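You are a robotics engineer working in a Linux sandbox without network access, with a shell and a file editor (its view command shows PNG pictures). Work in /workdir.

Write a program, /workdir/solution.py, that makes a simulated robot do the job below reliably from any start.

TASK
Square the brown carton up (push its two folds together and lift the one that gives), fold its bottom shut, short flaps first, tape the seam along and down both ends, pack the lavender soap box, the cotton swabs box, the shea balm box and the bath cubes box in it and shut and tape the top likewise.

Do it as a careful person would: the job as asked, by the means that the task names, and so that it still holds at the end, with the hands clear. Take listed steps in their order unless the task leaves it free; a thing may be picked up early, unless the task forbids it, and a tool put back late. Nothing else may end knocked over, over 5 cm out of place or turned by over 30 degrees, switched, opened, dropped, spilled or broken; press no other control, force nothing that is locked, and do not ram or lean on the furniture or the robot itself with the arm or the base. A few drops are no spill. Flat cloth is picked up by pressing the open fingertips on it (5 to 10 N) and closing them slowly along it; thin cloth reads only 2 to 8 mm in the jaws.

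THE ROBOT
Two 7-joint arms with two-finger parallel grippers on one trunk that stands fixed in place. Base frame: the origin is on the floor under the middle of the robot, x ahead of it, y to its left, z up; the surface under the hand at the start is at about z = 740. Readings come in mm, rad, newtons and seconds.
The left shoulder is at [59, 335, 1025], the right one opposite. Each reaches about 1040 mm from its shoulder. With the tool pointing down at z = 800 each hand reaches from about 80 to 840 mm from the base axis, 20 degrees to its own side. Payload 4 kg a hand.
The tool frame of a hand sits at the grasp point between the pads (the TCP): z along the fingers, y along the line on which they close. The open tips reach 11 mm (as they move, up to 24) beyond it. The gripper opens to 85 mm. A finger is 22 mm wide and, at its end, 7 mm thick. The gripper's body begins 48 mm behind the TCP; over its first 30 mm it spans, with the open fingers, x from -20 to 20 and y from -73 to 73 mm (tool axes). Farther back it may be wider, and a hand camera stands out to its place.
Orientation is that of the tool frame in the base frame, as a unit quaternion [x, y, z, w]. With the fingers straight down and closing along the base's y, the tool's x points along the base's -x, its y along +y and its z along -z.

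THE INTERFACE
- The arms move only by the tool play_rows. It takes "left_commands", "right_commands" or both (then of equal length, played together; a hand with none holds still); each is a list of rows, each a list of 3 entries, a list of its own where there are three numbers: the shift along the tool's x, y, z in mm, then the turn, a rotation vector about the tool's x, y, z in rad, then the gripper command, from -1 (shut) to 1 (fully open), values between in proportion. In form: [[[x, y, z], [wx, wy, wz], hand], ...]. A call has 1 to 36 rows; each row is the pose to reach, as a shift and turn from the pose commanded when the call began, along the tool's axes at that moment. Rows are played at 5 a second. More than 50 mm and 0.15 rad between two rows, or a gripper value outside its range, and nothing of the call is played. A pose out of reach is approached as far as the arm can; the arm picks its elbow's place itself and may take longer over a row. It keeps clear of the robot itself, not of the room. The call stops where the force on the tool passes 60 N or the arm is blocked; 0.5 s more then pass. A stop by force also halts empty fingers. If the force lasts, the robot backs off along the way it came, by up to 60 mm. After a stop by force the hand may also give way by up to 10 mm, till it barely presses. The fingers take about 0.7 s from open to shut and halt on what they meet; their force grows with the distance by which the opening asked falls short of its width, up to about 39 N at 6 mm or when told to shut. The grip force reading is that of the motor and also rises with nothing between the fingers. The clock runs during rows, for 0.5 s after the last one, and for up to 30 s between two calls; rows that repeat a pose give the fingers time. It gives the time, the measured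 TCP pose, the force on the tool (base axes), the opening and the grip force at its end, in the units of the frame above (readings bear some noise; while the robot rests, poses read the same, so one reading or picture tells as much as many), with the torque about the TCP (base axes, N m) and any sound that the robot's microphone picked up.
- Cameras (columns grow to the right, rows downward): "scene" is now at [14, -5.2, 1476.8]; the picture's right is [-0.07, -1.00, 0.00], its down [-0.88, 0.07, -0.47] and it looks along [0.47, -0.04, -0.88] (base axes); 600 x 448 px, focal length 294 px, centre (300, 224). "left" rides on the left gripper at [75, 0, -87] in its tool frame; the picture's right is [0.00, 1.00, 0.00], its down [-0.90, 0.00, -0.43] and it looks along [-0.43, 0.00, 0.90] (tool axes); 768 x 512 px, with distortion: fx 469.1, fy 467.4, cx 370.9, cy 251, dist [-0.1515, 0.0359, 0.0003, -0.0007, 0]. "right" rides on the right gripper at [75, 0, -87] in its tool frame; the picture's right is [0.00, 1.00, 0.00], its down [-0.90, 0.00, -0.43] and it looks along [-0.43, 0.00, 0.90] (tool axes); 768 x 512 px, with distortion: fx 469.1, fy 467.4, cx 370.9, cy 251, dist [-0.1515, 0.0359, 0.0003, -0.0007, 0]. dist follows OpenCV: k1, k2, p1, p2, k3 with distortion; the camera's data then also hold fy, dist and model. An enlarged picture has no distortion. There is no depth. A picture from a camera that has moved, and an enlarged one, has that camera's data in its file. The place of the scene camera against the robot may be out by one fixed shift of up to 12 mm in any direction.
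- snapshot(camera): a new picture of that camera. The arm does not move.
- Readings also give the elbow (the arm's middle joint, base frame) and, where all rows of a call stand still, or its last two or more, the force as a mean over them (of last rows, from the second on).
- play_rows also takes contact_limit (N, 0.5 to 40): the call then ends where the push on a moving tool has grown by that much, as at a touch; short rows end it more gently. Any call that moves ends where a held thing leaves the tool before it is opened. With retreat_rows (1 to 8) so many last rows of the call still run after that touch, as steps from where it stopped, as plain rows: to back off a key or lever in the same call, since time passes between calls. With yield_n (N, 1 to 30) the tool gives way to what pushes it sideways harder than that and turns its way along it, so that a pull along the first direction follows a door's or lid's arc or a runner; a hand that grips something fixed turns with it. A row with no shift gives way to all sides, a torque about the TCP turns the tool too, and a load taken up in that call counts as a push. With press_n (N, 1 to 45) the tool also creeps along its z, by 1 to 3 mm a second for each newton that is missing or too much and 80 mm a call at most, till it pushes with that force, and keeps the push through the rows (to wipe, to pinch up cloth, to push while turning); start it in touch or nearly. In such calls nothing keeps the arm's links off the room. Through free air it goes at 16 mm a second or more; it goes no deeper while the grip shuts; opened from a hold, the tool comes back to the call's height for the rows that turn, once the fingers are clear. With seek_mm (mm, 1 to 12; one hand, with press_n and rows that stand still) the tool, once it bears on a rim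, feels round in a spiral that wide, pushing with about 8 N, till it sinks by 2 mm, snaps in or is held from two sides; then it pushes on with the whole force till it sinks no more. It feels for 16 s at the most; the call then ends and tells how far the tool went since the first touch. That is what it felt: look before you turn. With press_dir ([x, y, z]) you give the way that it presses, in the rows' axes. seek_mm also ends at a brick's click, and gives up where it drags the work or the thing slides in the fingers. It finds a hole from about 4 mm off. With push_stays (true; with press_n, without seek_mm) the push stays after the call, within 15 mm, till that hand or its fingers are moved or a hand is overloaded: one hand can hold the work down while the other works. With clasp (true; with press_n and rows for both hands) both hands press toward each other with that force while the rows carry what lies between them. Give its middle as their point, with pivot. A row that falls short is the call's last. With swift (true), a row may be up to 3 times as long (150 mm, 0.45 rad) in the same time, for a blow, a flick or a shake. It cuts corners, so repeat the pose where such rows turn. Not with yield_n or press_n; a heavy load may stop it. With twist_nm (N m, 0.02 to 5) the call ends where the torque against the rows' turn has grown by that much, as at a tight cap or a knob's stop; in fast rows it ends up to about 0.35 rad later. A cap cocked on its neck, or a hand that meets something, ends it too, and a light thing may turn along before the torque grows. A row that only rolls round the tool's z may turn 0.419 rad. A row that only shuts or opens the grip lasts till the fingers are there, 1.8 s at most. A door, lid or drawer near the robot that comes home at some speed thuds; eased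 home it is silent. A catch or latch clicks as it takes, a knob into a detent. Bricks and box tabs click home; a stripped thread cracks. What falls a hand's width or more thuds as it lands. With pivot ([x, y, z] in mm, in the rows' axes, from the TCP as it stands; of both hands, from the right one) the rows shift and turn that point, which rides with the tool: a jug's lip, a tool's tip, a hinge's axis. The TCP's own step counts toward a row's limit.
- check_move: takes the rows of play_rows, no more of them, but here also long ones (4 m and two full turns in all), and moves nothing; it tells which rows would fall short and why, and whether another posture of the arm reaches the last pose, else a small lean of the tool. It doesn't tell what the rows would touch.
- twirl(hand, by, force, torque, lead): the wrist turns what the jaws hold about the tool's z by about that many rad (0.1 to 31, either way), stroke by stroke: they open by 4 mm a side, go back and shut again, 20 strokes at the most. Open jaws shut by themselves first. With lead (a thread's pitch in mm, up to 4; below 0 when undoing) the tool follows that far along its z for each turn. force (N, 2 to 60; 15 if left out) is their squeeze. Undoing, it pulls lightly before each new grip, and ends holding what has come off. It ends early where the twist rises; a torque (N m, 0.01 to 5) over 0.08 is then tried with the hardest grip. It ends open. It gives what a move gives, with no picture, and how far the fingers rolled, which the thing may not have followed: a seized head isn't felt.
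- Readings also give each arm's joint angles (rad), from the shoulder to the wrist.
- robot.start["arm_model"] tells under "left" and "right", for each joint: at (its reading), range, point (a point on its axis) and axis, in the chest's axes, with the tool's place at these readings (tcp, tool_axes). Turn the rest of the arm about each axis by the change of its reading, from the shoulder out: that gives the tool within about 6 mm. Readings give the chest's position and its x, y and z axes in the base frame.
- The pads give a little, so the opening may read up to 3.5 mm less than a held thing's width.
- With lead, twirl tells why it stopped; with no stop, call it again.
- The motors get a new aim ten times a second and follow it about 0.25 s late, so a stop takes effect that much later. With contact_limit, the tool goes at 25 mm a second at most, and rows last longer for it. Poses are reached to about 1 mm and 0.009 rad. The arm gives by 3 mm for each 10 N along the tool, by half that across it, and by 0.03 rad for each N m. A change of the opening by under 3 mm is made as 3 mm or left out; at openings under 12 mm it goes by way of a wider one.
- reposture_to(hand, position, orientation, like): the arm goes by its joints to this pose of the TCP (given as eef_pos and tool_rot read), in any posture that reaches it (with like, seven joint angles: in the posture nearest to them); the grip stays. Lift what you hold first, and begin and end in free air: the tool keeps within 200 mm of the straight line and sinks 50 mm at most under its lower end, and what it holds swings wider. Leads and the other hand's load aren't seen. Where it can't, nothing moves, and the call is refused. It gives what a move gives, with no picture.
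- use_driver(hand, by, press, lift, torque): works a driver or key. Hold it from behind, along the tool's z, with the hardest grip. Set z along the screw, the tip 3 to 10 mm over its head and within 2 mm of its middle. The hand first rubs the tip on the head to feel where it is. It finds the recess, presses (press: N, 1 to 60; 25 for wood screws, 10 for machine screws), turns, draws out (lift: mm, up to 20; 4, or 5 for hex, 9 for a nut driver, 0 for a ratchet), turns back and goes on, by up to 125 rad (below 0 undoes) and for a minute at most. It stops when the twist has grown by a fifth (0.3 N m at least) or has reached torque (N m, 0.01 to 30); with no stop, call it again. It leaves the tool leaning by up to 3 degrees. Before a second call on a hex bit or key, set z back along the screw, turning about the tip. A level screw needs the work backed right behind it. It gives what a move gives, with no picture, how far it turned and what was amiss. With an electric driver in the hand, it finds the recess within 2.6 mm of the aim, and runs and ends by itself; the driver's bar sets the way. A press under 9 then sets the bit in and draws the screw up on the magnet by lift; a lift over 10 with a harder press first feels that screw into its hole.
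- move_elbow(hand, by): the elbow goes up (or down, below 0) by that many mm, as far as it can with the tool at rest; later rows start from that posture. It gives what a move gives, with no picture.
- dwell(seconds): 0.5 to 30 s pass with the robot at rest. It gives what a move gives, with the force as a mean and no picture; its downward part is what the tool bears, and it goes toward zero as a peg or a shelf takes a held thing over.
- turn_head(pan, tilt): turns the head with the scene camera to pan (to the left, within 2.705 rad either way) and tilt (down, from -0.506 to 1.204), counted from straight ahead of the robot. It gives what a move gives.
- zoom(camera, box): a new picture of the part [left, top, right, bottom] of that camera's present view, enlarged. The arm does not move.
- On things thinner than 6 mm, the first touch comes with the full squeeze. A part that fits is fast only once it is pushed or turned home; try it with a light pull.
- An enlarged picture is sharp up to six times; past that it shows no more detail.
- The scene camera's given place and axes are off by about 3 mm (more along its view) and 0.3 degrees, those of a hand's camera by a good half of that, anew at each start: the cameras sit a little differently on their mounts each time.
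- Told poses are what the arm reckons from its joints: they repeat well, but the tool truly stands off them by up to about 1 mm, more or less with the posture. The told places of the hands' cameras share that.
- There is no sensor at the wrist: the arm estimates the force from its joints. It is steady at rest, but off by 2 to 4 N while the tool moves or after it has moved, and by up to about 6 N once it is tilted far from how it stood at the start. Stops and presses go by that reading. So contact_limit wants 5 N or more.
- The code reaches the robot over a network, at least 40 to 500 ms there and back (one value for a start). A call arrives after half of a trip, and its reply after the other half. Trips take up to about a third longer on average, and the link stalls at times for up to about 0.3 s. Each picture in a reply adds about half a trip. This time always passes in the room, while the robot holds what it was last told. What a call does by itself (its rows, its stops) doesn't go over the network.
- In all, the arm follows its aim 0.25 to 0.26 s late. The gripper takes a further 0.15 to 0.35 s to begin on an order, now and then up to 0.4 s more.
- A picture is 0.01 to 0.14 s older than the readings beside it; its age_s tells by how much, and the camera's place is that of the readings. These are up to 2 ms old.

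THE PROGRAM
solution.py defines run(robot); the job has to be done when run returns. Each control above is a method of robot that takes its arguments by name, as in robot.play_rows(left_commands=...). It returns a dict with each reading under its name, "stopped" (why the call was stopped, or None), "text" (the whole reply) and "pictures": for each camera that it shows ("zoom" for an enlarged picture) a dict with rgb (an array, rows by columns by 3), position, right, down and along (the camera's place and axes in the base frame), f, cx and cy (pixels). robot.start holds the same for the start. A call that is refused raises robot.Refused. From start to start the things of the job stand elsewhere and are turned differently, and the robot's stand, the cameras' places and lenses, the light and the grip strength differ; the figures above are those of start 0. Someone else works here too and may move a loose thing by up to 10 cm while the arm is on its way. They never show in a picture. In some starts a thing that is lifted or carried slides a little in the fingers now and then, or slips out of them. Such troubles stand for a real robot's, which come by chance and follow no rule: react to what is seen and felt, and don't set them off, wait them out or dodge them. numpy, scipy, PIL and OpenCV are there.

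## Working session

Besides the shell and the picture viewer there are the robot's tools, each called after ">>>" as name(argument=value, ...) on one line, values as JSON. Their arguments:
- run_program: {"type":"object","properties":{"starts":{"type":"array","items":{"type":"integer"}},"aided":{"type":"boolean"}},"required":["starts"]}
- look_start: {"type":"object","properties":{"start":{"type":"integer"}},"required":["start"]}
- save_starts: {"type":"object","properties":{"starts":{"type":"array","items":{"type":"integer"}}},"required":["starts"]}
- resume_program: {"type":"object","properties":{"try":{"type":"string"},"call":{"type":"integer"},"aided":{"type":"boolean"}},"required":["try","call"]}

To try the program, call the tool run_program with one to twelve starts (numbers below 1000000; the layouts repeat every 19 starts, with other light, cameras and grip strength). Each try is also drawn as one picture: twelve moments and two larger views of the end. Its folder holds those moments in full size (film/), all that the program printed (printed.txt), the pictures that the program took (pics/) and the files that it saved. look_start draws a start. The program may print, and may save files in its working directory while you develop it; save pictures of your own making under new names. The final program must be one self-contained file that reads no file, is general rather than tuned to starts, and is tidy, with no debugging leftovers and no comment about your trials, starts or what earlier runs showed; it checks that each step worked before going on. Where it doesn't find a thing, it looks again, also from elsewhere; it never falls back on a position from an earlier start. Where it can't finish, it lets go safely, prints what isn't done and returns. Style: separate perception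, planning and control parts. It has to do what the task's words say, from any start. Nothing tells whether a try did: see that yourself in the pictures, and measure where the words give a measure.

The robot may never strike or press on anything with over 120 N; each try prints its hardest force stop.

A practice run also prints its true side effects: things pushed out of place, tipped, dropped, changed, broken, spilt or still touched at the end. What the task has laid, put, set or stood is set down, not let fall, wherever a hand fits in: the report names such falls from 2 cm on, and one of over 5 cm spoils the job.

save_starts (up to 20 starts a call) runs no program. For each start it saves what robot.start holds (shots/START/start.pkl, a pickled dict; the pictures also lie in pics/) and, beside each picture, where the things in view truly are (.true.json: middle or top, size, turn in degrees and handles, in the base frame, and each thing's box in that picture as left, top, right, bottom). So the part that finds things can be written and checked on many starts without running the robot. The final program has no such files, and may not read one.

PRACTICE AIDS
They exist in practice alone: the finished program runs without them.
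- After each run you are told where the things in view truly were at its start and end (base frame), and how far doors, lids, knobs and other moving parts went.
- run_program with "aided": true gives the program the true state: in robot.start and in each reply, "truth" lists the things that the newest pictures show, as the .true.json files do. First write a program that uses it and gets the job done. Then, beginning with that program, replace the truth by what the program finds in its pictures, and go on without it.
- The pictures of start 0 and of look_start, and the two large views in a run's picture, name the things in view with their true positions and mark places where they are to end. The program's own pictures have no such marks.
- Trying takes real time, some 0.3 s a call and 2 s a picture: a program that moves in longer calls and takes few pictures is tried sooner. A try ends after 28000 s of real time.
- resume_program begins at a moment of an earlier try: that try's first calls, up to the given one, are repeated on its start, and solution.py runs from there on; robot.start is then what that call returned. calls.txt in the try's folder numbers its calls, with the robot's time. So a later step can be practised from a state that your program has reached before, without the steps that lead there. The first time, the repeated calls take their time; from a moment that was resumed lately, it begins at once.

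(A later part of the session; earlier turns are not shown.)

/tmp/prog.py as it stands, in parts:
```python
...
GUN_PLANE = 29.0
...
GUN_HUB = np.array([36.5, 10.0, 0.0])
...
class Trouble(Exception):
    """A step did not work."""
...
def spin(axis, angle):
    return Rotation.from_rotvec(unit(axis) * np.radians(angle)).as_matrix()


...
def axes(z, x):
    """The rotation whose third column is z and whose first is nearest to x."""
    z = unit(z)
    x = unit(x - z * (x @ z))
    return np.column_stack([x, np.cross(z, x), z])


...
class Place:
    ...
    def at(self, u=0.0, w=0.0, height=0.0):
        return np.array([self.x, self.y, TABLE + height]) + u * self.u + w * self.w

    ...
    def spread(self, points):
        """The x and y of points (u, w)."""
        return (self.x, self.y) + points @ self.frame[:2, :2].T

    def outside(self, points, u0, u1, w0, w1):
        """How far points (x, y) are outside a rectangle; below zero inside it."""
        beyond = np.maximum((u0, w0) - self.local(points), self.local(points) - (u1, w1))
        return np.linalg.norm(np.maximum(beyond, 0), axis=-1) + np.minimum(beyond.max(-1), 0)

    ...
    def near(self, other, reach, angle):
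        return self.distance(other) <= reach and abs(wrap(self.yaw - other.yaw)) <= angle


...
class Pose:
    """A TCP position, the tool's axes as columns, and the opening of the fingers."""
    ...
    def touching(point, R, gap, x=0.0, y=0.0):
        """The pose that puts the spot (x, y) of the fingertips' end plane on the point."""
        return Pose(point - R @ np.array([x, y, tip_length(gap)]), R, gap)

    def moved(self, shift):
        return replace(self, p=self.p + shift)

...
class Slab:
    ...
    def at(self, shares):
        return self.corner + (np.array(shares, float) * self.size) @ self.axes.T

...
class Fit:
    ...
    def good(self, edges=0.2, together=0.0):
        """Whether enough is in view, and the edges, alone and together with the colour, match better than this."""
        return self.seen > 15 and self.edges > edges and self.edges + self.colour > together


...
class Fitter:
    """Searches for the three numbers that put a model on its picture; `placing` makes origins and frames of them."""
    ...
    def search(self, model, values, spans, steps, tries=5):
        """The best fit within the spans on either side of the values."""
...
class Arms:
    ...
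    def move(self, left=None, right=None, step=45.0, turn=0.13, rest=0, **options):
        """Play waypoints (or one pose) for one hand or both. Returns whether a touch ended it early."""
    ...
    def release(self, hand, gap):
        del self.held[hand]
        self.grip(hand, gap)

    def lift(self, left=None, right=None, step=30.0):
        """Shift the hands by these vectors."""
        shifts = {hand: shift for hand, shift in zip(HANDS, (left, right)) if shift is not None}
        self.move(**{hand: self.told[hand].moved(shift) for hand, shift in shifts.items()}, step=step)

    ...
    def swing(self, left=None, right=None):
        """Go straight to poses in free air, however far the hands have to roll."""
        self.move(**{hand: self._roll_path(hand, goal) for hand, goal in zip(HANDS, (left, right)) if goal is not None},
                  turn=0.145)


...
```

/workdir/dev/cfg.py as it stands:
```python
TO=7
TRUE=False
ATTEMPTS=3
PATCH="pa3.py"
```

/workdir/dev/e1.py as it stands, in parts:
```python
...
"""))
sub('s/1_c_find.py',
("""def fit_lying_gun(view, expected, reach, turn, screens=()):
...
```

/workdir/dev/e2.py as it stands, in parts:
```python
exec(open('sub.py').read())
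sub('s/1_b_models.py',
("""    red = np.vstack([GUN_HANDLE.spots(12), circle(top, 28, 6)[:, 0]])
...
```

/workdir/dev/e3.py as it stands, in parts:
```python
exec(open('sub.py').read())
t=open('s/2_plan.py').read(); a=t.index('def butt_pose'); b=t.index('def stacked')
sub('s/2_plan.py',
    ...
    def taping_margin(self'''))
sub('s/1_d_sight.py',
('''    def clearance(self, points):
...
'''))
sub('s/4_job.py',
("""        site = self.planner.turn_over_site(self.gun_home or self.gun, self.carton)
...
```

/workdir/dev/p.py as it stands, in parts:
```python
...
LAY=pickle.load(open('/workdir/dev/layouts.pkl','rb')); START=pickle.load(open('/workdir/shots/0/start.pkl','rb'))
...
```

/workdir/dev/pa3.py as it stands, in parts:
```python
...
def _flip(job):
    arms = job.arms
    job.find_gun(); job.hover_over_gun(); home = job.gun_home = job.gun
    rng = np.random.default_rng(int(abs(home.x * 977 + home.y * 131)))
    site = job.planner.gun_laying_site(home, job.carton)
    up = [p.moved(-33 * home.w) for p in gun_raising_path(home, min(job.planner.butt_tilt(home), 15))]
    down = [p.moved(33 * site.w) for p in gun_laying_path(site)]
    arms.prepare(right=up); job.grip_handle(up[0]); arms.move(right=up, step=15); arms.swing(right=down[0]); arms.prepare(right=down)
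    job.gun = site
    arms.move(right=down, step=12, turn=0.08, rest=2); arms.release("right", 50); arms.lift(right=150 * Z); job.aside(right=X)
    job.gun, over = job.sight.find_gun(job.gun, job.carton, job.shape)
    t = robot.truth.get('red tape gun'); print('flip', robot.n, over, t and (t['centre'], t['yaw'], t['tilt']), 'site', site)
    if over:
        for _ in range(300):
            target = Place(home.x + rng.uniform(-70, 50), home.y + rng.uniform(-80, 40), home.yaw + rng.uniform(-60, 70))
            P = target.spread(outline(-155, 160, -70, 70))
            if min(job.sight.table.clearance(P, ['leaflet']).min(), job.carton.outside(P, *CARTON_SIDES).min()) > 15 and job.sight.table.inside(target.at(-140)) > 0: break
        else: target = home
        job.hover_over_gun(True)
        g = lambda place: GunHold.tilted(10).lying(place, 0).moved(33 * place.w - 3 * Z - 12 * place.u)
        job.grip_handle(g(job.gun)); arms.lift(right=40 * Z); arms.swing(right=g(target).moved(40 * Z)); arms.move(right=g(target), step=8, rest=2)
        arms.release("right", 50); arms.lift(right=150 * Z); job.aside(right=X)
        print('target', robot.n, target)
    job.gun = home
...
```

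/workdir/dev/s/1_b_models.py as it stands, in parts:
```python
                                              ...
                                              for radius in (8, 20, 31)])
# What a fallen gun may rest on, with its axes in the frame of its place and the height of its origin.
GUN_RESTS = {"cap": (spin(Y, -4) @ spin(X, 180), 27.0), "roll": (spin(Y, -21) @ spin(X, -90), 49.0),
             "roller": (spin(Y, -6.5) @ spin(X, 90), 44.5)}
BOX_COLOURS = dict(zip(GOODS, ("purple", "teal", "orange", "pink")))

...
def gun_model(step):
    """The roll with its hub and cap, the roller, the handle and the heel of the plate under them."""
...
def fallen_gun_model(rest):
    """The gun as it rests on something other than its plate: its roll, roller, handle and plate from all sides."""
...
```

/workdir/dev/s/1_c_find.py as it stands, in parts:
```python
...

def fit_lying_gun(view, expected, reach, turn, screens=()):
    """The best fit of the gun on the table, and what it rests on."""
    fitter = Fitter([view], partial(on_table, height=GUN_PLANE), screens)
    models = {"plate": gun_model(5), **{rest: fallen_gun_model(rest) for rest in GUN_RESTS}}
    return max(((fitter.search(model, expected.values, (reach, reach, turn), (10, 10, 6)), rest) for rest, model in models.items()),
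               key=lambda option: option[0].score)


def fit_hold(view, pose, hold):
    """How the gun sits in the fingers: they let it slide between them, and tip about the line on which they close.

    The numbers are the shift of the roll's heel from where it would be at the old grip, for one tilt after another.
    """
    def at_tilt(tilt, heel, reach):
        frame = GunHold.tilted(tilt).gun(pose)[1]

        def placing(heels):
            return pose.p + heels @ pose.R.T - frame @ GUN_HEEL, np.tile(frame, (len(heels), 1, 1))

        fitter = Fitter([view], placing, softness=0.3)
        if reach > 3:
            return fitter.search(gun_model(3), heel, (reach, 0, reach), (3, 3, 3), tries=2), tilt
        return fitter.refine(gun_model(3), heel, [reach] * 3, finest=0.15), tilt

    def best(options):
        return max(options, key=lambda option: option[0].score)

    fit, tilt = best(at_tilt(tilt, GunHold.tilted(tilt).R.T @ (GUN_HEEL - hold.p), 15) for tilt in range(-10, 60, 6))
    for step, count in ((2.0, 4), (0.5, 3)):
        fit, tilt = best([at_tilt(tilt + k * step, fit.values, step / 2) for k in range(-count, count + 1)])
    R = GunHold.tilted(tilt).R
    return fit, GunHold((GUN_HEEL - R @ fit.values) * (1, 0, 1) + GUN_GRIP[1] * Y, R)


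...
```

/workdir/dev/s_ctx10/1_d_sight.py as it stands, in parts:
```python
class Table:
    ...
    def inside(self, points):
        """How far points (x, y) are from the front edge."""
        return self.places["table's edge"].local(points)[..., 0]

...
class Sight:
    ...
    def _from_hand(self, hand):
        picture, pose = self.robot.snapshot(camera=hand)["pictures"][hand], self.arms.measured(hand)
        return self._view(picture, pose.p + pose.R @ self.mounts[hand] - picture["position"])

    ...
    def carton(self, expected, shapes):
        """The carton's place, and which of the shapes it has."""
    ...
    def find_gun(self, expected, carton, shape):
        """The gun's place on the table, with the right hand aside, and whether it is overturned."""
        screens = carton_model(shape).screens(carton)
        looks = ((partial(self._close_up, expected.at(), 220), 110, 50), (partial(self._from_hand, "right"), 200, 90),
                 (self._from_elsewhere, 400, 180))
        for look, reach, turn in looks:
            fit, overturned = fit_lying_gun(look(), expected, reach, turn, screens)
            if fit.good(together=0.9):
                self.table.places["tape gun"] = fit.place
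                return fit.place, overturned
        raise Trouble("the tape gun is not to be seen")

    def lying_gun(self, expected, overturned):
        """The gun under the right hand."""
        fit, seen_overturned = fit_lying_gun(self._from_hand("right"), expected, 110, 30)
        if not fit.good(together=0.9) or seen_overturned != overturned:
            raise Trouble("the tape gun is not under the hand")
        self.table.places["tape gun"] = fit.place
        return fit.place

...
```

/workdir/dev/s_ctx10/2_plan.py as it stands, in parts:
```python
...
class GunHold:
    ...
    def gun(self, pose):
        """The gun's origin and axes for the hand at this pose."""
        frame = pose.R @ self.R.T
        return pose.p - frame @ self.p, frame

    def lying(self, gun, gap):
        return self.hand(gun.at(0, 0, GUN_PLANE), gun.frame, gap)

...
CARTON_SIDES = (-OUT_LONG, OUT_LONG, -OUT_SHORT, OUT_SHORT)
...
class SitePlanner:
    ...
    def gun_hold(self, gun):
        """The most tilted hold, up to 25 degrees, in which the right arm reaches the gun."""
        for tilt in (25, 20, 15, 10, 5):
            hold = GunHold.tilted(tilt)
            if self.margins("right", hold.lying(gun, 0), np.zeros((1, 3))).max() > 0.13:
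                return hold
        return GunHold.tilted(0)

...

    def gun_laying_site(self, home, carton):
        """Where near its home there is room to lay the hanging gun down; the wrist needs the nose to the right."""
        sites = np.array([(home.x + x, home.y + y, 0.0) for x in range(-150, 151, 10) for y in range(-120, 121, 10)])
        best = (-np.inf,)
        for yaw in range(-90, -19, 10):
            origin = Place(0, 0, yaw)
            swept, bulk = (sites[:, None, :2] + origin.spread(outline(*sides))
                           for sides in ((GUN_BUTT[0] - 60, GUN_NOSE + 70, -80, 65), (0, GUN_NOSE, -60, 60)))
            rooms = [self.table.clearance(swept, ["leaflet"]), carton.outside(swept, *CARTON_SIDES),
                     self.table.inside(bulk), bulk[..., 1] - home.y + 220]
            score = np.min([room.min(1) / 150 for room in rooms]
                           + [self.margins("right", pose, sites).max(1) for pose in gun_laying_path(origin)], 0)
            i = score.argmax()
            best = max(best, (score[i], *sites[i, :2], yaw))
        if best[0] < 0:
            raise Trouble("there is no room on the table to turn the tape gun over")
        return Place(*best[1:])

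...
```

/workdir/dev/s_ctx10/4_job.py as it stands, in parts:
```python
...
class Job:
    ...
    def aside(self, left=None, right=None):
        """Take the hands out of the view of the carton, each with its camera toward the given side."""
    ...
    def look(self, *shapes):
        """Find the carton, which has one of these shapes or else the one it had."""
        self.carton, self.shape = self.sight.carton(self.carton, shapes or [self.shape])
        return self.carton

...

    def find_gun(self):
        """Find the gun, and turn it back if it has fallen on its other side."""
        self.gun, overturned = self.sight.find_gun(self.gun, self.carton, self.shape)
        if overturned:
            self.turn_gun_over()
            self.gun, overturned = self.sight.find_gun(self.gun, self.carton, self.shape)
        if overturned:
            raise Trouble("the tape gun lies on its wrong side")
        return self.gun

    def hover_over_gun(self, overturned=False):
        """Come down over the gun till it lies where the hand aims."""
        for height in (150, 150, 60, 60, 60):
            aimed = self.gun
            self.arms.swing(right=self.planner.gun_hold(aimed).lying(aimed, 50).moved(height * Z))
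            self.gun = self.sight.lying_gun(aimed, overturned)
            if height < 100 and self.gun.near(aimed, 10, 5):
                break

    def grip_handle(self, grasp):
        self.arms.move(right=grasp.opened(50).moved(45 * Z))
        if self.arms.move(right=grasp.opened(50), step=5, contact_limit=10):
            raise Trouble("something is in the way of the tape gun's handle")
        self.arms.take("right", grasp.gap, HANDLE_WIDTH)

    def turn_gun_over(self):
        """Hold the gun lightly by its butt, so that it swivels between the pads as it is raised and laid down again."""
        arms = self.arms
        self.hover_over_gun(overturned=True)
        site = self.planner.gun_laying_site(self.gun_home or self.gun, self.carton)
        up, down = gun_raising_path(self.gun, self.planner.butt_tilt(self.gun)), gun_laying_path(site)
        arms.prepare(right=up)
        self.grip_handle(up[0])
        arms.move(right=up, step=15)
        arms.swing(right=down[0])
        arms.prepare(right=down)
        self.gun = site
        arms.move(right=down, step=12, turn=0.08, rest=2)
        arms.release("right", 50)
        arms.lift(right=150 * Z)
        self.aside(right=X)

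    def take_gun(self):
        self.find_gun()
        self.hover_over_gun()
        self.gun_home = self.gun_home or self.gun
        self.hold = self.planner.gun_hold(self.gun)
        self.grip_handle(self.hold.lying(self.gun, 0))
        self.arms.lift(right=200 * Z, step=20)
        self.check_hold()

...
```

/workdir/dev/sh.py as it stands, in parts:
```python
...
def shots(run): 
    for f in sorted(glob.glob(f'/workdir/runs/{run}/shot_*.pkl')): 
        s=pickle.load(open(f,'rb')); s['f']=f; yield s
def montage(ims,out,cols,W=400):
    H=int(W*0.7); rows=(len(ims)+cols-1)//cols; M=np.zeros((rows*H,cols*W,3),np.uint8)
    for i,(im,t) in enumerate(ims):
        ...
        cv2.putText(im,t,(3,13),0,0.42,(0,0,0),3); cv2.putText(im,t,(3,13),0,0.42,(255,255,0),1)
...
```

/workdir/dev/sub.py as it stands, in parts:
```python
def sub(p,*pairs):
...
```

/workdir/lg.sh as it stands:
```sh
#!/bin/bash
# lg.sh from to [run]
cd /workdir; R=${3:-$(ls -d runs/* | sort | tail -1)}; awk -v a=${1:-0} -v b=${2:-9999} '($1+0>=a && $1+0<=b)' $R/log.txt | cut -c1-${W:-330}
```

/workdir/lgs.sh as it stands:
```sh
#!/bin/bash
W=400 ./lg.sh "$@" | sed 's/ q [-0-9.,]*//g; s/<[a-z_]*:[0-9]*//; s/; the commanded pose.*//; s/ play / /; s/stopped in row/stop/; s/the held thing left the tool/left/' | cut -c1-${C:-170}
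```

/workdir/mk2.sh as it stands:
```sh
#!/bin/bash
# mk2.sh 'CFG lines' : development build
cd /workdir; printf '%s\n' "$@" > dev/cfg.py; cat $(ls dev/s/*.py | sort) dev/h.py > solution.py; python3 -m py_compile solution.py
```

```bash
cd /workdir/dev && export OMP_NUM_THREADS=1; time python3 t44.py '06[78]_*'
```

```text
067_start190 100 scene 767.0 176 cap [-2, 77, 9, 1] 0.43 0.97 [3.0, -8.0, -1.0] 1.2
067_start190 102 right 767.0 175 cap [-13, 47, -4, 4] 0.37 0.92 [-1.0, -2.0, -0.0] 1.5
067_start190 104 right 767.0 176 cap [-14, 43, -2, -2] 0.34 0.94 [1.0, -2.0, -1.0] 1.4
067_start190 106 right 767.0 174 cap [3, 24, -3, 4] 0.35 0.78 [0.0, -4.0, -1.0] 1.5
067_start190 116 scene 767.0 176 cap [-8, 59, -17, 6] 0.35 0.92 [1.0, -8.0, 0.0] 1.2
067_start190 118 right 767.0 176 cap [-8, 48, 4, -9] 0.36 0.97 [1.0, -0.0, -0.0] 1.3
067_start190 120 right 767.0 176 cap [-9, 49, 5, 0] 0.39 0.85 [1.0, -1.0, 0.0] 1.4
067_start190 122 right 767.0 176 cap [0, 35, 2, 3] 0.41 0.93 [1.0, 0.0, -1.0] 1.6
067_start198 103 scene 767.0 176 cap [-5, 68, 0, 3] 0.4 0.97 [3.0, -6.0, -1.0] 1.2
067_start198 105 right 767.0 176 cap [-9, 51, 6, 8] 0.38 0.97 [3.0, -0.0, -2.0] 1.3
067_start198 107 right 767.0 176 cap [-8, 47, 5, 7] 0.36 0.96 [3.0, -1.0, -2.0] 1.4
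067_start198 109 right 767.0 176 cap [4, 31, 6, 8] 0.38 0.91 [3.0, -2.0, -2.0] 1.6
067_start198 119 scene 767.0 176 cap [-1, 59, 0, 16] 0.37 0.9 [1.0, -5.0, -0.0] 1.3
067_start198 121 right 767.0 176 cap [0, 36, -8, 6] 0.35 0.73 [3.0, 0.0, -2.0] 1.4
067_start198 123 right 767.0 176 cap [0, 30, -2, -8] 0.37 0.43 [4.0, 0.0, 0.0] 1.4
067_start198 126 right 767.0 176 cap [10, 21, 5, -10] 0.34 0.7 [4.0, 0.0, -3.0] 1.6
067_start202 113 scene 767.0 176 cap [-22, 61, -8, -20] 0.46 0.57 [-4.0, 10.0, 0.0] 1.2
067_start202 115 right 767.0 176 cap [0, 37, -5, -19] 0.32 0.91 [2.0, -2.0, -2.0] 1.3
067_start202 118 right 767.0 176 cap [-7, 35, -7, -4] 0.31 0.91 [3.0, -2.0, -2.0] 1.4
067_start202 120 right 767.0 176 cap [7, 23, -1, 4] 0.31 0.91 [3.0, -2.0, -3.0] 1.6
067_start202 130 scene 767.0 176 cap [-13, 54, -26, 3] 0.38 0.67 [-4.0, 10.0, -0.0] 1.3
067_start202 132 right 767.0 176 cap [0, 33, -8, -9] 0.33 0.79 [4.0, -1.0, -2.0] 1.4
067_start202 134 right 767.0 176 cap [0, 29, -10, -10] 0.3 0.78 [5.0, -2.0, -1.0] 1.4
067_start202 136 right 767.0 176 cap [6, 19, -3, -3] 0.32 0.72 [4.0, -1.0, -3.0] 1.5
067_start202 143 scene 767.0 176 cap [-13, 56, -30, 4] 0.38 0.71 [-4.0, 9.0, -0.0] 1.3
067_start202 145 right 767.0 176 cap [0, 33, -8, -9] 0.33 0.79 [4.0, -2.0, -2.0] 1.5
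067_start202 147 right 767.0 176 cap [0, 32, -7, -10] 0.32 0.78 [4.0, -1.0, -2.0] 1.4
067_start202 149 right 767.0 176 cap [6, 19, -4, -2] 0.32 0.71 [4.0, -1.0, -3.0] 1.5
067_start202 156 scene 767.0 176 cap [-14, 56, -30, 4] 0.39 0.7 [-4.0, 9.0, -0.0] 1.3
067_start202 158 right 767.0 176 cap [0, 32, -8, -11] 0.32 0.79 [4.0, -2.0, -2.0] 1.6
067_start202 160 right 767.0 176 cap [0, 33, -9, -10] 0.32 0.79 [4.0, -2.0, -2.0] 1.4
067_start202 162 right 767.0 176 cap [7, 18, -4, -1] 0.31 0.72 [4.0, -1.0, -3.0] 1.3
067_start202 168 scene 767.0 176 cap [-24, 47, -15, 12] 0.36 0.64 [-4.0, 10.0, 0.0] 1.1
067_start206 89 right 769.0 0 plate [17, 1, 2, 11] 0.23 0.68 [2.0, -8.0, 5.0] 1.6
067_start206 102 scene 768.0 174 cap [-8, 69, -11, -9] 0.43 0.85 [-0.0, -5.0, 0.0] 1.3
067_start206 104 right 767.0 176 cap [0, 41, -4, -8] 0.35 0.82 [-1.0, -1.0, -1.0] 1.4
067_start206 107 right 767.0 175 cap [0, 44, -6, -6] 0.37 0.85 [-2.0, -2.0, -0.0] 1.4
067_start206 109 right 768.0 174 cap [7, 25, 0, 7] 0.34 0.91 [0.0, 0.0, -1.0] 1.4
067_start206 119 scene 767.0 176 cap [-3, 68, -21, 13] 0.4 0.89 [0.0, -6.0, 0.0] 1.3
067_start206 121 right 767.0 176 cap [0, 33, -4, -8] 0.33 0.82 [-1.0, -1.0, -1.0] 1.4
067_start206 123 right 767.0 176 cap [0, 33, -6, -8] 0.33 0.82 [-1.0, -1.0, -1.0] 1.4
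067_start206 125 right 767.0 176 cap [1, 19, -2, -2] 0.29 0.8 [-1.0, -1.0, -0.0] 1.4
067_start206 132 scene 767.0 176 cap [-9, 71, -22, 14] 0.41 0.89 [-0.0, -6.0, 0.0] 1.3
067_start206 134 right 767.0 176 cap [0, 35, -4, -6] 0.34 0.83 [-0.0, 0.0, -1.0] 1.5
067_start206 136 right 767.0 176 cap [0, 33, -6, -8] 0.33 0.84 [-1.0, -1.0, -1.0] 1.4
067_start206 138 right 767.0 176 cap [1, 15, -1, 6] 0.26 0.79 [2.0, -4.0, -1.0] 1.4
067_start206 145 scene 767.0 176 cap [-10, 70, -23, 15] 0.41 0.9 [-0.0, -6.0, 0.0] 1.3
067_start206 147 right 767.0 176 cap [0, 33, -3, -9] 0.33 0.82 [-1.0, -0.0, -1.0] 1.5
067_start206 149 right 767.0 176 cap [0, 32, -6, -8] 0.33 0.82 [-1.0, -0.0, -0.0] 1.5
067_start206 151 right 767.0 176 cap [0, 17, 3, -1] 0.27 0.8 [2.0, -3.0, -1.0] 1.4
067_start206 157 scene 767.0 176 cap [-27, 52, -14, 17] 0.36 0.77 [0.0, -6.0, 0.0] 1.1
067_start211 105 scene 767.0 176 cap [-5, 80, 2, 2] 0.44 0.97 [2.0, -4.0, -1.0] 1.3
067_start211 107 right 767.0 176 cap [-16, 47, -1, 1] 0.36 0.96 [1.0, 4.0, -1.0] 1.5
067_start211 109 right 767.0 176 cap [-9, 49, 0, 1] 0.37 0.96 [2.0, 4.0, -1.0] 1.5
067_start211 111 right 767.0 176 cap [-2, 27, 4, 4] 0.37 0.83 [2.0, 4.0, -1.0] 1.7
067_start211 121 scene 767.0 176 cap [-9, 53, -26, 9] 0.35 0.94 [0.0, -0.0, 0.0] 1.3
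067_start211 123 right 767.0 174 cap [-16, 50, -5, -6] 0.38 0.95 [-4.0, -2.0, -1.0] 1.5
067_start211 125 right 767.0 176 cap [-17, 49, -4, -4] 0.37 0.94 [-5.0, 1.0, -0.0] 1.4
067_start211 127 right 767.0 176 cap [2, 25, -1, 0] 0.33 0.92 [-4.0, 1.0, -0.0] 1.6
068_start197 102 scene 767.0 176 cap [-25, 64, -10, -20] 0.46 0.62 [-3.0, -2.0, 0.0] 1.2
068_start197 104 right 767.0 176 cap [0, 30, -7, -8] 0.3 0.81 [3.0, -2.0, -1.0] 1.4
068_start197 107 right 767.0 176 cap [0, 29, -6, -5] 0.29 0.81 [3.0, -1.0, -1.0] 1.4
068_start197 109 right 767.0 176 cap [6, 19, -3, -2] 0.3 0.8 [3.0, -2.0, -2.0] 1.5
068_start197 119 scene 767.0 176 cap [-4, 59, -15, -20] 0.44 0.57 [-4.0, -2.0, -0.0] 1.3
068_start197 121 right 767.0 176 cap [0, 30, -8, -3] 0.29 0.83 [3.0, -2.0, -2.0] 1.4
068_start197 123 right 767.0 176 cap [0, 28, -6, -8] 0.29 0.81 [4.0, -4.0, -1.0] 1.3
068_start197 125 right 767.0 176 cap [0, 19, -1, 0] 0.3 0.81 [3.0, -3.0, -3.0] 1.4
068_start202 115 scene 789.0 90 roll [-17, 6, 68, 18] 0.39 0.98 [-2.0, 5.0, -0.0] 1.2
068_start202 116 right 789.0 90 roll [1, 1, 41, 19] 0.3 0.73 [3.0, -0.0, -0.0] 1.7
068_start202 118 scene 789.0 90 roll [-19, 6, 38, 23] 0.29 0.93 [-1.0, 8.0, 2.0] 1.2
068_start202 123 scene 789.0 90 roll [-17, 6, 62, 22] 0.37 0.98 [-3.0, 5.0, -0.0] 1.3
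068_start202 124 right 789.0 90 roll [1, 3, 42, 21] 0.3 0.74 [3.0, 0.0, -0.0] 1.7
068_start202 126 scene 789.0 90 roll [-19, 11, 43, 26] 0.31 0.91 [1.0, 9.0, 2.0] 1.2
068_start202 130 scene 789.0 90 roll [-19, 10, 44, 26] 0.31 0.92 [1.0, 8.0, 2.0] 1.2
068_start206 100 scene 767.0 175 cap [-5, 81, -10, -13] 0.49 0.79 [-2.0, -5.0, 0.0] 1.2
068_start206 102 right 767.0 176 cap [0, 46, -5, -5] 0.37 0.89 [0.0, -1.0, -1.0] 1.4
068_start206 105 right 767.0 176 cap [0, 44, -6, -5] 0.36 0.86 [-2.0, -1.0, -1.0] 1.3
068_start206 107 right 767.0 176 cap [2, 16, -2, 3] 0.27 0.82 [0.0, -4.0, -1.0] 1.5
068_start206 117 scene 767.0 176 cap [-15, 65, -29, 6] 0.38 0.92 [-0.0, -4.0, 0.0] 1.3
068_start206 119 right 767.0 176 cap [0, 44, -5, -4] 0.36 0.94 [0.0, -0.0, -1.0] 1.4
068_start206 121 right 767.0 176 cap [0, 39, -5, -3] 0.33 0.93 [-0.0, -0.0, -1.0] 1.4
068_start206 123 right 767.0 176 cap [5, 23, -3, 7] 0.31 0.85 [-1.0, 0.0, -0.0] 1.4
068_start208 100 scene 789.0 90 roll [0, 0, 77, 1] 0.41 0.98 [3.0, 9.0, -0.0] 1.2
068_start208 101 right 789.0 90 roll [-26, 8, 27, 19] 0.27 0.87 [0.0, 0.0, 0.0] 1.5
068_start208 103 scene 789.0 90 roll [-9, -1, 63, 14] 0.35 0.8 [3.0, 9.0, 0.0] 1.1
068_start208 108 scene 789.0 90 roll [0, 0, 64, 0] 0.38 0.98 [2.0, 9.0, -0.0] 1.4
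068_start208 109 right 789.0 90 roll [-28, 8, 33, 18] 0.32 0.84 [-3.0, 2.0, 0.0] 1.5
068_start208 111 scene 789.0 90 roll [0, -2, 52, 19] 0.33 0.73 [4.0, 9.0, 0.0] 1.1
068_start208 115 scene 789.0 90 roll [0, -2, 54, 18] 0.34 0.73 [4.0, 9.0, 0.0] 1.2
70 normal; margins [ 6.  36.  89.5]
real	2m2.072s
user	3m28.347s
sys	0m8.089s
```

```bash
cd /workdir && grep -a -h "> lying_gun" runs/06[2-8]_*/log.txt | python3 -c "
import sys,re,numpy as np
A=[]
for l in sys.stdin:
    m=re.search(r'err \[([^\]]*)\] \[e([\d.]+) c([\d.]+) n(\d+) s(-?\d+)',l)
    if m: A.append([*map(float,m.group(1).split()),*map(float,m.groups()[1:])])
A=np.array(A); np.set_printoptions(precision=2,suppress=True,linewidth=150); print(len(A)); print(np.percentile(A,[0,1,5,50,95,99,100],axis=0)); print(A[np.argsort(A[:,3]+A[:,4])[:8]])
"; grep -a -A1 "^89 " runs/067_start206/log.txt | cut -c1-200
```

```text
267
[[ -1.9   -2.3   -2.4    0.31   0.54 104.    20.  ]
 [ -1.63  -1.8   -1.9    0.31   0.71 106.32  22.  ]
 [ -1.17  -1.6   -1.34   0.34   0.78 117.3   31.  ]
 [  0.    -0.4    0.     0.54   0.84 211.    97.  ]
 [  1.37   2.     0.6    0.58   0.94 214.   108.  ]
 [  2.07   3.     0.7    0.59   0.95 218.   113.  ]
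 [  4.     3.3    0.7    0.6    0.97 220.   114.  ]]
[[ -0.1    0.9   -0.4    0.4    0.54 176.    37.  ]
 [  1.7    2.3   -2.4    0.34   0.67 114.    20.  ]
 [  1.5    0.8   -1.8    0.35   0.7  109.    22.  ]
 [  1.5    0.8   -1.8    0.35   0.71 107.    22.  ]
 [  0.6    1.7   -1.2    0.32   0.76 181.    33.  ]
 [ -0.1    2.4   -0.9    0.32   0.76 115.    21.  ]
 [  1.6    1.2   -2.     0.34   0.75 109.    22.  ]
 [  4.     1.    -0.8    0.33   0.77 173.    33.  ]]
89 0s snap hover_over_gun:2105<tape:28 BBF=42 FBF=48 LBF=87 RBF=86 BTF=1 RTF=0 BW=90 RW=89 F[406.0, -26.0, 866.0] y-144.0 t90
   > lying_gun (442 -464 16.3) err [-1.2 -0.7  0.3] [e0.46 c0.78 n165 s61  0.7s]
```

```bash
cd /workdir/dev && cat > /tmp/e.py <<'EOF'
exec(open('sub.py').read())
sub('s/1_b_models.py',
('''# What a fallen gun may rest on, with its axes in the frame of its place and the height of its origin.
GUN_RESTS = {"cap": (spin(Y, -4) @ spin(X, 180), 27.0), "roll": (spin(Y, -21) @ spin(X, -90), 49.0),
             "roller": (spin(Y, -6.5) @ spin(X, 90), 44.5)}
''','''# What the gun may rest on, with its axes in the frame of its place and the height of its origin.
GUN_RESTS = {"plate": (np.eye(3), GUN_PLANE), "cap": (spin(Y, -4) @ spin(X, 180), 27.0),
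             "roll": (spin(Y, -21) @ spin(X, -90), 49.0), "roller": (spin(Y, -6.5) @ spin(X, 90), 44.5)}
'''))
s=open('s/1_c_find.py').read()
old=s[s.index('def fit_lying_gun'):s.index('def fit_hold')]
sub('s/1_c_find.py',(old,'''def fit_lying_gun(view, expected, rests, reach, turn, screens=()):
    """The best fit of the gun on the table, and on which of the rests it then lies."""
    fitter = Fitter([view], partial(on_table, height=GUN_PLANE), screens)
    models = {rest: gun_model(5) if rest == "plate" else fallen_gun_model(rest) for rest in rests}
    return max(((fitter.search(models[rest], expected.values, (reach, reach, turn), (10, 10, 6)), rest) for rest in rests),
               key=lambda option: option[0].score)


'''))
sub('s/1_d_sight.py',
("with the right hand aside, and whether it is overturned.","with the right hand aside, and what it rests on."),
("fit, overturned = fit_lying_gun(look(), expected, reach, turn, screens)","fit, rest = fit_lying_gun(look(), expected, GUN_RESTS, reach, turn, screens)"),
("return fit.place, overturned","return fit.place, rest"),
("def lying_gun(self, expected, overturned):","def lying_gun(self, expected, rest):"),
('''fit, seen_overturned = fit_lying_gun(self._from_hand("right"), expected, 110, 30)
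        if not fit.good(together=0.9) or seen_overturned != overturned:''','''fit = fit_lying_gun(self._from_hand("right"), expected, [rest], 110, 30)[0]
        if not fit.good(together=0.9):'''))
sub('s/2_plan.py',('''    def gun_laying_site(self, home, carton):''','''    def gun_tipping_path(self, gun, rest, carton):
        """The shut right hand pushing the gun off its edge: toward its plate, unless it lacks room on that side."""
        def room(side):
            spots = gun.spread(np.array([(along, side * 130) for along in (0, 75, 150)]))
            return min(0, self.table.inside(spots).min(), carton.outside(spots, *CARTON_SIDES).min())

        plate = -GUN_RESTS[rest][0][1, 2]
        side = max((plate, -plate), key=room)
        return [Pose.touching(gun.at(GUN_HUB[0], side * across, 90), axes(-Z, X), 0.0) for across in (-58, 15)]

    def gun_laying_site(self, home, carton):'''))
s=open('s/4_job.py').read()
old=s[s.index('    def find_gun(self):'):s.index('    def grip_handle')]
sub('s/4_job.py',(old,'''    def find_gun(self):
        """Find the gun, and bring it back on its plate if it has fallen otherwise."""
        for _ in range(3):
            self.gun, rest = self.sight.find_gun(self.gun, self.carton, self.shape)
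            if rest == "plate":
                return self.gun
            if rest == "cap":
                self.turn_gun_over()
            else:
                self.tip_gun_over(rest)
            self.arms.lift(right=150 * Z)
            self.aside(right=X)
        raise Trouble("the tape gun does not lie on its plate")

    def hover_over_gun(self, rest):
        """Come down over the gun till it lies where the hand aims."""
        for height in (150, 150, 60, 60, 60):
            aimed = self.gun
            self.arms.swing(right=self.planner.gun_hold(aimed).lying(aimed, 50).moved(height * Z))
            self.gun = self.sight.lying_gun(aimed, rest)
            if height < 100 and self.gun.near(aimed, 10, 5):
                break

'''),
('''    def turn_gun_over(self):''','''    def tip_gun_over(self, rest):
        start, end = self.planner.gun_tipping_path(self.gun, rest, self.carton)
        self.arms.swing(right=start.moved(110 * Z))
        if self.arms.move(right=start, step=5, contact_limit=10):
            raise Trouble("something is in the way beside the tape gun")
        self.arms.move(right=end, step=5, rest=2)

    def turn_gun_over(self):'''),
("self.hover_over_gun(overturned=True)",'self.hover_over_gun("cap")'),
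("self.hover_over_gun()",'self.hover_over_gun("plate")'),
('''        arms.move(right=down, step=12, turn=0.08, rest=2)
        arms.release("right", 50)
        arms.lift(right=150 * Z)
        self.aside(right=X)
''','''        arms.move(right=down, step=12, turn=0.08, rest=2)
        arms.release("right", 50)
'''))
EOF
python3 /tmp/e.py; sed -i 's/job.hover_over_gun();/job.hover_over_gun("plate");/; s/job.hover_over_gun(True)/job.hover_over_gun("cap")/; s/if over:/if over == "cap":/' pa3.py; cd ..; ./mk2.sh TO=7 TRUE=False ATTEMPTS=3 'RESUME="068_start208/s5.pkl"'
```

```text
(no output)
```

>>> resume_program(try="068_start208", call=98, aided=true)

```text
start 208: the program ran to its end; ended at 393 s after 65 calls; force stops 0; side effects: none; picture: runs/071_start208/film.png
truly, at the start (base frame, mm): brown carton middle [476.0, -121.0, 742.0], turned -84.0 degrees; lavender soap box middle [624.0, 176.0, 761.0], turned 95.0 degrees; brown carton inside top [432.0, -126.0, 818.0], turned -84.0 degrees; cotton swabs box middle [486.0, 254.0, 764.0], turned 95.0 degrees; shea balm box middle [616.0, 266.0, 764.0], turned 95.0 degrees; bath cubes box middle [494.0, 164.0, 762.0], turned 95.0 degrees; brown carton left wall middle [472.0, -86.0, 748.0], turned to 2.0 degrees (shut 90.0, open 0.0); brown carton left bottom flap middle [388.0, -96.0, 748.0], turned to 0.0 degrees (shut 90.0, open 0.0); brown carton front bottom flap middle [388.0, -131.0, 742.0], turned to 0.0 degrees (shut 90.0, open 0.0); brown carton left top flap middle [557.0, -76.0, 748.0], turned to 0.0 degrees (shut 90.0, open 0.0); brown carton front top flap middle [565.0, -111.0, 742.0], turned to 0.0 degrees (shut 90.0, open 0.0); brown carton back wall middle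 [493.0, -270.0, 751.0], turned to 178.0 degrees (shut 90.0, open 0.0); brown carton back bottom flap middle [405.0, -280.0, 751.0], turned to 0.0 degrees (shut 90.0, open 0.0); grey goods tray middle [555.0, 215.0, 746.0], turned 95.0 degrees; brown carton back top flap middle [582.0, -260.0, 751.0], turned to 0.0 degrees (shut 90.0, open 0.0); carton leaflet middle [769.0, -221.0, 873.0], turned -86.0 degrees
truly, at the end (base frame, mm): brown carton middle [406.0, -17.0, 866.0], turned -144.0 degrees; lavender soap box middle [624.0, 176.0, 761.0], turned 95.0 degrees; brown carton inside top [451.0, -80.0, 911.0], turned -144.0 degrees; cotton swabs box middle [486.0, 254.0, 764.0], turned 95.0 degrees; shea balm box middle [616.0, 266.0, 764.0], turned 95.0 degrees; bath cubes box middle [494.0, 164.0, 762.0], turned 95.0 degrees; red tape gun middle [342.0, -604.0, 769.0], turned -32.0 degrees; grey goods tray middle [555.0, 215.0, 746.0], turned 95.0 degrees; brown carton left bottom flap middle [511.0, -37.0, 913.0], turned to 89.9 degrees (shut 90.0, open 0.0); brown carton left wall middle [542.0, -15.0, 866.0], turned to 90.1 degrees (shut 90.0, open 0.0); brown carton front bottom flap middle [428.0, -48.0, 917.0], turned to 90.2 degrees (shut 90.0, open 0.0); brown carton right wall middle [360.0, -145.0, 866.0], turned to 90.1 degrees (shut 90.0, open 0.0); brown carton right bottom flap middle [391.0, -123.0, 913.0], turned to 89.9 degrees (shut 90.0, open 0.0); brown carton back wall middle [496.0, -142.0, 866.0], turned to 89.9 degrees (shut 90.0, open 0.0); brown carton back bottom flap middle [473.0, -111.0, 917.0], turned to 90.2 degrees (shut 90.0, open 0.0); brown carton left top flap middle [542.0, -15.0, 782.0], turned to 0.0 degrees (shut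 90.0, open 0.0)
truly, parts that move: brown carton left wall turns from 90 (shut) to 0 (open) degrees: 2 at the start, 2 to 90.1 on the way, 90.1 at the end; brown carton left bottom flap turns from 90 (shut) to 0 (open) degrees: 0 at the start, 0 to 90 on the way, 89.9 at the end; brown carton front bottom flap turns from 90 (shut) to 0 (open) degrees: 0 at the start, 0 to 90.2 on the way, 90.2 at the end; brown carton left top flap turns from 90 (shut) to 0 (open) degrees: 0 at the start, 0 to 0 on the way, 0 at the end; brown carton front top flap turns from 90 (shut) to 0 (open) degrees: 0 at the start, -1 to 1.6 on the way, 0.4 at the end; brown carton back wall turns from 90 (shut) to 0 (open) degrees: 178 at the start, 89.9 to 178 on the way, 89.9 at the end; brown carton back bottom flap turns from 90 (shut) to 0 (open) degrees: 0 at the start, 0 to 90.3 on the way, 90.2 at the end; brown carton back top flap turns from 90 (shut) to 0 (open) degrees: 0 at the start, 0 to 4.1 on the way, 1.4 at the end
s6=144 s7=146 223s real
```

```bash
cd /workdir && C=170 ./lgs.sh 82 104 runs/071_start208; grep -a "> find_gun" runs/071_start208/log.txt | cut -c1-200; grep -a "^113 \|^114 " runs/068_start202/log.txt | cut -c1-80; ./mk2.sh TO=7 TRUE=False ATTEMPTS=3 'RESUME="068_start202/s5.pkl"'
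```

```text
82 0s zoom find_gun:2115 BBF=43 FBF=46 LBF=86 RBF=86 FTF=1 BW=90 RW=90 F[405.0, -16.0, 866.0] y-145.0 t90
83 256s tip_gun_over:2143 |r 450,-446,964 e -1.0,0.2,-0.1 F -1,2,2 op 0.0/33
84 261s tip_gun_over:2144 |r 450,-447,854 e -0.5,-0.5,-0.8 F -1,2,0 op 0.0/32
85 265s tip_gun_over:2146 |r 425,-515,855 e -0.6,-0.1,0.1 F -2,2,1 op 0.0/32
86 266s find_gun:2122 |r 425,-516,1005 e -1.1,-0.3,0.2 F -2,0,1 op 0.0/32
87 268s aside:1873 |r 430,-520,1035 e -0.5,-0.5,0.0 F -2,-0,0
88 0s zoom find_gun:2115 BBF=43 FBF=46 LBF=86 RBF=86 FTF=1 BW=90 RW=90 F[405.0, -16.0, 866.0] y-145.0 t90
89 272s move hover_over_gun:2130 by -71 |r 430,-521,1035 e -0.4,-0.6,-0.3 F -1,-1,-0
90 275s hover_over_gun:2130 |r 300,-597,924 e -0.5,-1.0,-0.1 F -2,3,1
91 0s snap hover_over_gun:2131 FBF=46 LBF=86 FTF=1 F[405.0, -16.0, 866.0] y-145.0 t90
92 277s hover_over_gun:2130 |r 296,-594,924 e -0.0,-0.2,0.5 F -3,1,1
93 0s snap hover_over_gun:2131 FBF=46 LBF=86 FTF=1 F[405.0, -16.0, 866.0] y-145.0 t90
94 280s hover_over_gun:2130 |r 296,-594,834 e -0.1,-0.7,-0.1 F -2,0,0
95 0s snap hover_over_gun:2131 FBF=46 LBF=86 FTF=1 F[405.0, -16.0, 866.0] y-145.0 t90
96 282s grip_handle:2136 |r 296,-594,819 e -0.2,-0.0,-0.4 F -1,0,1
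97 284s grip_handle:2137 |r 296,-594,774 e 0.0,-0.1,0.3 F -2,2,1
98 286s grip_handle:2139 |r 296,-594,774 e -0.1,-0.0,0.5 F -2,2,2 op 21.8/44 T -0.22,-0.13,0.06
99 289s take_gun:2169 |r 296,-594,974 e -0.4,-0.3,0.1 F -3,1,-3 op 21.8/44 T -0.13,0.04,0.02
100 0s snap check_hold:2174 FBF=46 LBF=86 FTF=1 F[405.0, -16.0, 866.0] y-145.0 t90
101 0s zoom look:1879 FBF=46 LBF=86 FTF=1 F[405.0, -16.0, 866.0] y-145.0 t90
102 295s start_strip:2247 |l 344,-22,1004 e 0.3,-0.4,-0.5 F 0,-0,1
103 301s start_strip:2250 |r 498,-54,1191 e -1.2,-0.7,-0.6 F -3,-0,-4 op 21.8/44 T 0.09,0.15,-0.60
104 0s zoom confirm:1883 BBF=43 FBF=46 LBF=86 RBF=86 BTF=1 FTF=1 RTF=0 BW=90 RW=90 F[405.0, -16.0, 866.0] y-145.0 t90
   > find_gun (397 -488 -20.2) roll err [ 3.7  0.8 -0.2] [e0.40 c0.97 n254 s88  1.2s]
   > find_gun (348 -606 -32.0) plate err [ 4.7 -0.9 -0. ] [e0.53 c0.93 n192 s93  1.2s]
   > find_gun (346 -607 -31.6) plate err [ 5.  -0.4  0.4] [e0.55 c0.95 n213 s109  1.2s]
113 292s play aside:1858<let_go:1842 |l 460,340,1035 e 0.4,0.0,0.3 F -1,0,-0 q -
114 0s zoom look:1864<tape:2277 BBF=44 FBF=46 RBF=86 BTF=1 RTF=0 BW=90 RW=89 F[3
```

>>> resume_program(try="068_start202", call=113, aided=true)

```text
start 202: the program ran to its end; ended at 455 s after 66 calls; force stops 0; side effects: none; picture: runs/072_start202/film.png
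truly, at the start (base frame, mm): brown carton middle [436.0, -191.0, 742.0], turned -91.0 degrees; lavender soap box middle [497.0, 135.0, 761.0], turned 134.0 degrees; brown carton inside top [391.0, -190.0, 818.0], turned -91.0 degrees; cotton swabs box middle [341.0, 109.0, 764.0], turned 134.0 degrees; shea balm box middle [435.0, 199.0, 764.0], turned 134.0 degrees; bath cubes box middle [403.0, 45.0, 762.0], turned 134.0 degrees; grey goods tray middle [419.0, 122.0, 746.0], turned 134.0 degrees; brown carton back wall middle [432.0, -341.0, 751.0], turned to 178.0 degrees (shut 90.0, open 0.0); brown carton back top flap middle [521.0, -343.0, 751.0], turned to 0.0 degrees (shut 90.0, open 0.0); carton leaflet middle [693.0, -295.0, 873.0], turned -81.0 degrees; brown carton back bottom flap middle [343.0, -339.0, 751.0], turned to 0.0 degrees (shut 90.0, open 0.0); brown carton front top flap middle [525.0, -193.0, 742.0], turned to 0.0 degrees (shut 90.0, open 0.0); brown carton left wall middle [437.0, -156.0, 748.0], turned to 2.0 degrees (shut 90.0, open 0.0); brown carton left top flap middle [521.0, -158.0, 748.0], turned to 0.0 degrees (shut 90.0, open 0.0); brown carton front bottom flap middle [347.0, -189.0, 742.0], turned to 0.0 degrees (shut 90.0, open 0.0); brown carton left bottom flap middle [352.0, -154.0, 748.0], turned to 0.0 degrees (shut 90.0, open 0.0)
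truly, at the end (base frame, mm): brown carton middle [343.0, -136.0, 866.0], turned -134.0 degrees; lavender soap box middle [497.0, 135.0, 761.0], turned 134.0 degrees; cotton swabs box middle [341.0, 109.0, 764.0], turned 134.0 degrees; shea balm box middle [435.0, 199.0, 764.0], turned 134.0 degrees; bath cubes box middle [403.0, 45.0, 762.0], turned 134.0 degrees; red tape gun middle [335.0, -566.0, 789.0], turned -97.0 degrees; brown carton back bottom flap middle [434.0, -225.0, 944.0], turned to 44.3 degrees (shut 90.0, open 0.0); brown carton right bottom flap middle [346.0, -243.0, 916.0], turned to 86.6 degrees (shut 90.0, open 0.0); brown carton right wall middle [320.0, -270.0, 866.0], turned to 89.9 degrees (shut 90.0, open 0.0); brown carton back wall middle [453.0, -244.0, 866.0], turned to 90.1 degrees (shut 90.0, open 0.0); grey goods tray middle [419.0, 122.0, 746.0], turned 134.0 degrees; brown carton right top flap middle [320.0, -270.0, 782.0], turned to -0.0 degrees (shut 90.0, open 0.0); brown carton back top flap middle [452.0, -244.0, 778.0], turned to 1.1 degrees (shut 90.0, open 0.0); brown carton front bottom flap middle [363.0, -156.0, 943.0], turned to 46.6 degrees (shut 90.0, open 0.0); carton leaflet middle [693.0, -295.0, 873.0], turned -81.0 degrees; brown carton left bottom flap middle [450.0, -138.0, 915.0], turned to 86.6 degrees (shut 90.0, open 0.0)
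truly, parts that move: brown carton back wall turns from 90 (shut) to 0 (open) degrees: 178 at the start, 45 to 178 on the way, 90.1 at the end; brown carton back top flap turns from 90 (shut) to 0 (open) degrees: 0 at the start, -0.2 to 1.1 on the way, 1.1 at the end; brown carton back bottom flap turns from 90 (shut) to 0 (open) degrees: 0 at the start, -0.4 to 87 on the way, 44.3 at the end; brown carton front top flap turns from 90 (shut) to 0 (open) degrees: 0 at the start, 0 to 2.6 on the way, 1.4 at the end; brown carton left wall turns from 90 (shut) to 0 (open) degrees: 2 at the start, 2 to 135 on the way, 89.9 at the end; brown carton left top flap turns from 90 (shut) to 0 (open) degrees: 0 at the start, 0 to 0 on the way, 0 at the end; brown carton front bottom flap turns from 90 (shut) to 0 (open) degrees: 0 at the start, 0 to 84.9 on the way, 46.6 at the end; brown carton left bottom flap turns from 90 (shut) to 0 (open) degrees: 0 at the start, 0 to 92.9 on the way, 86.6 at the end
Could not tape the bottom at attempt 1: the tape gun does not lie on its plate.
TROUBLE call 112 the tape gun does not lie on its plate ['tape:2303', 'take_gun:2164', 'find_gun:2124']
Could not tape the bottom at attempt 2: the tape gun does not lie on its plate.
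TROUBLE call 134 the tape gun does not lie on its plate ['tape:2303', 'take_gun:2164', 'find_gun:2124']
Could not tape the bottom at attempt 3: the tape gun does not lie on its plate.
TROUBLE call 156 the tape gun does not lie on its plate ['tape:2303', 'take_gun:2164', 'find_gun:2124']
FAILED Trouble gave up: tape the bottom ['run:2702']
167s real
```

```bash
cd /workdir && grep -a -E "> find_gun|tip_gun" runs/072_start202/log.txt | sed 's/ q [-0-9.,]*//g; s/<[a-z_]*:[0-9]*//' | cut -c1-150 | head -24; python3 - <<'EOF'
exec(open('/workdir/dev/p.py').read())
print(LAY[202%19]['edge'], LAY[208%19]['edge'])
ims=[(s['picture']['rgb'][...,:3],str(s['n'])) for s in shots('072_start202') if s['tag'][0]=='find_gun'][:6]
montage(ims,'/tmp/m.png',3,400)
EOF
```

```text
   > find_gun (450 -541 -59.4) roll err [ 2.5  0.3 -0.4] [e0.40 c0.98 n211 s66  1.4s]
96 296s play tip_gun_over:2143 |r 520,-543,964 e 1.1,-0.0,-0.5 F -0,-1,1 op 0.0/29
97 301s play tip_gun_over:2144 |r 520,-543,854 e 0.8,0.3,-0.7 F 1,-1,1 op 0.0/29
98 305s play tip_gun_over:2146 |r 457,-580,854 e 1.1,-0.0,-0.9 F -0,0,-0 op 0.0/29
   > find_gun (408 -554 -72.6) roll err [-2.2 -2.   0.4] [e0.40 c0.90 n237 s67  1.3s]
102 313s play tip_gun_over:2143 |r 476,-571,964 e 1.2,0.6,-0.8 F 0,1,1 op 0.0/29
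103 318s play tip_gun_over:2144 |r 476,-572,853 e 0.9,-0.1,-1.1 F -1,-0,1 op 0.0/29
104 322s play tip_gun_over:2146 |r 406,-594,854 e 0.8,-0.3,-0.7 F 0,-1,0 op 0.0/29
   > find_gun (367 -569 -86.8) roll err [ 2.7 -1.1  0.2] [e0.33 c0.93 n244 s54  1.3s]
108 329s play tip_gun_over:2143 |r 428,-602,963 e 0.8,-0.4,-1.1 F -1,-0,0 op 0.0/27
109 334s play tip_gun_over:2144 |r 428,-602,853 e 1.3,0.3,-1.3 F 0,0,1 op 0.0/27
110 338s play tip_gun_over:2146 |r 355,-606,854 e 1.4,-0.4,-1.0 F 1,-3,0 op 0.0/26
   > find_gun (324 -563 -100.3) roll err [-0.7 -1.7  0.7] [e0.43 c0.81 n196 s61  1.3s]
118 351s play tip_gun_over:2143 |r 262,-589,964 e 0.6,-0.4,-0.7 F 1,-1,0 op 0.0/26
119 356s play tip_gun_over:2144 |r 262,-588,853 e 1.0,0.0,-1.1 F 0,-0,0 op 0.0/26
120 360s play tip_gun_over:2146 |r 334,-602,854 e 1.3,-0.1,-0.6 F -1,-2,0 op 0.0/26
   > find_gun (372 -565 -87.3) roll err [-1.8 -1.4 -0.3] [e0.37 c0.86 n246 s61  1.2s]
124 367s play tip_gun_over:2143 |r 433,-599,964 e 1.5,0.4,-0.8 F -0,-1,-0 op 0.0/28
125 372s play tip_gun_over:2144 |r 432,-599,854 e 1.2,-0.2,-0.8 F 1,0,0 op 0.0/28
126 376s play tip_gun_over:2146 |r 360,-602,853 e 1.5,-0.1,-1.3 F 1,-1,0 op 0.0/28
   > find_gun (327 -564 -98.4) roll err [-1.  -1.9  0.6] [e0.44 c0.80 n202 s64  1.2s]
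130 383s play tip_gun_over:2143 |r 265,-592,963 e 0.3,-0.4,-1.1 F 0,-2,1 op 0.0/26
131 388s play tip_gun_over:2144 |r 265,-592,854 e 0.3,-0.3,-1.0 F -0,0,1 op 0.0/27
132 392s play tip_gun_over:2146 |r 337,-602,854 e 0.3,0.0,-0.4 F -1,-1,-0 op 0.0/26
194 244
```

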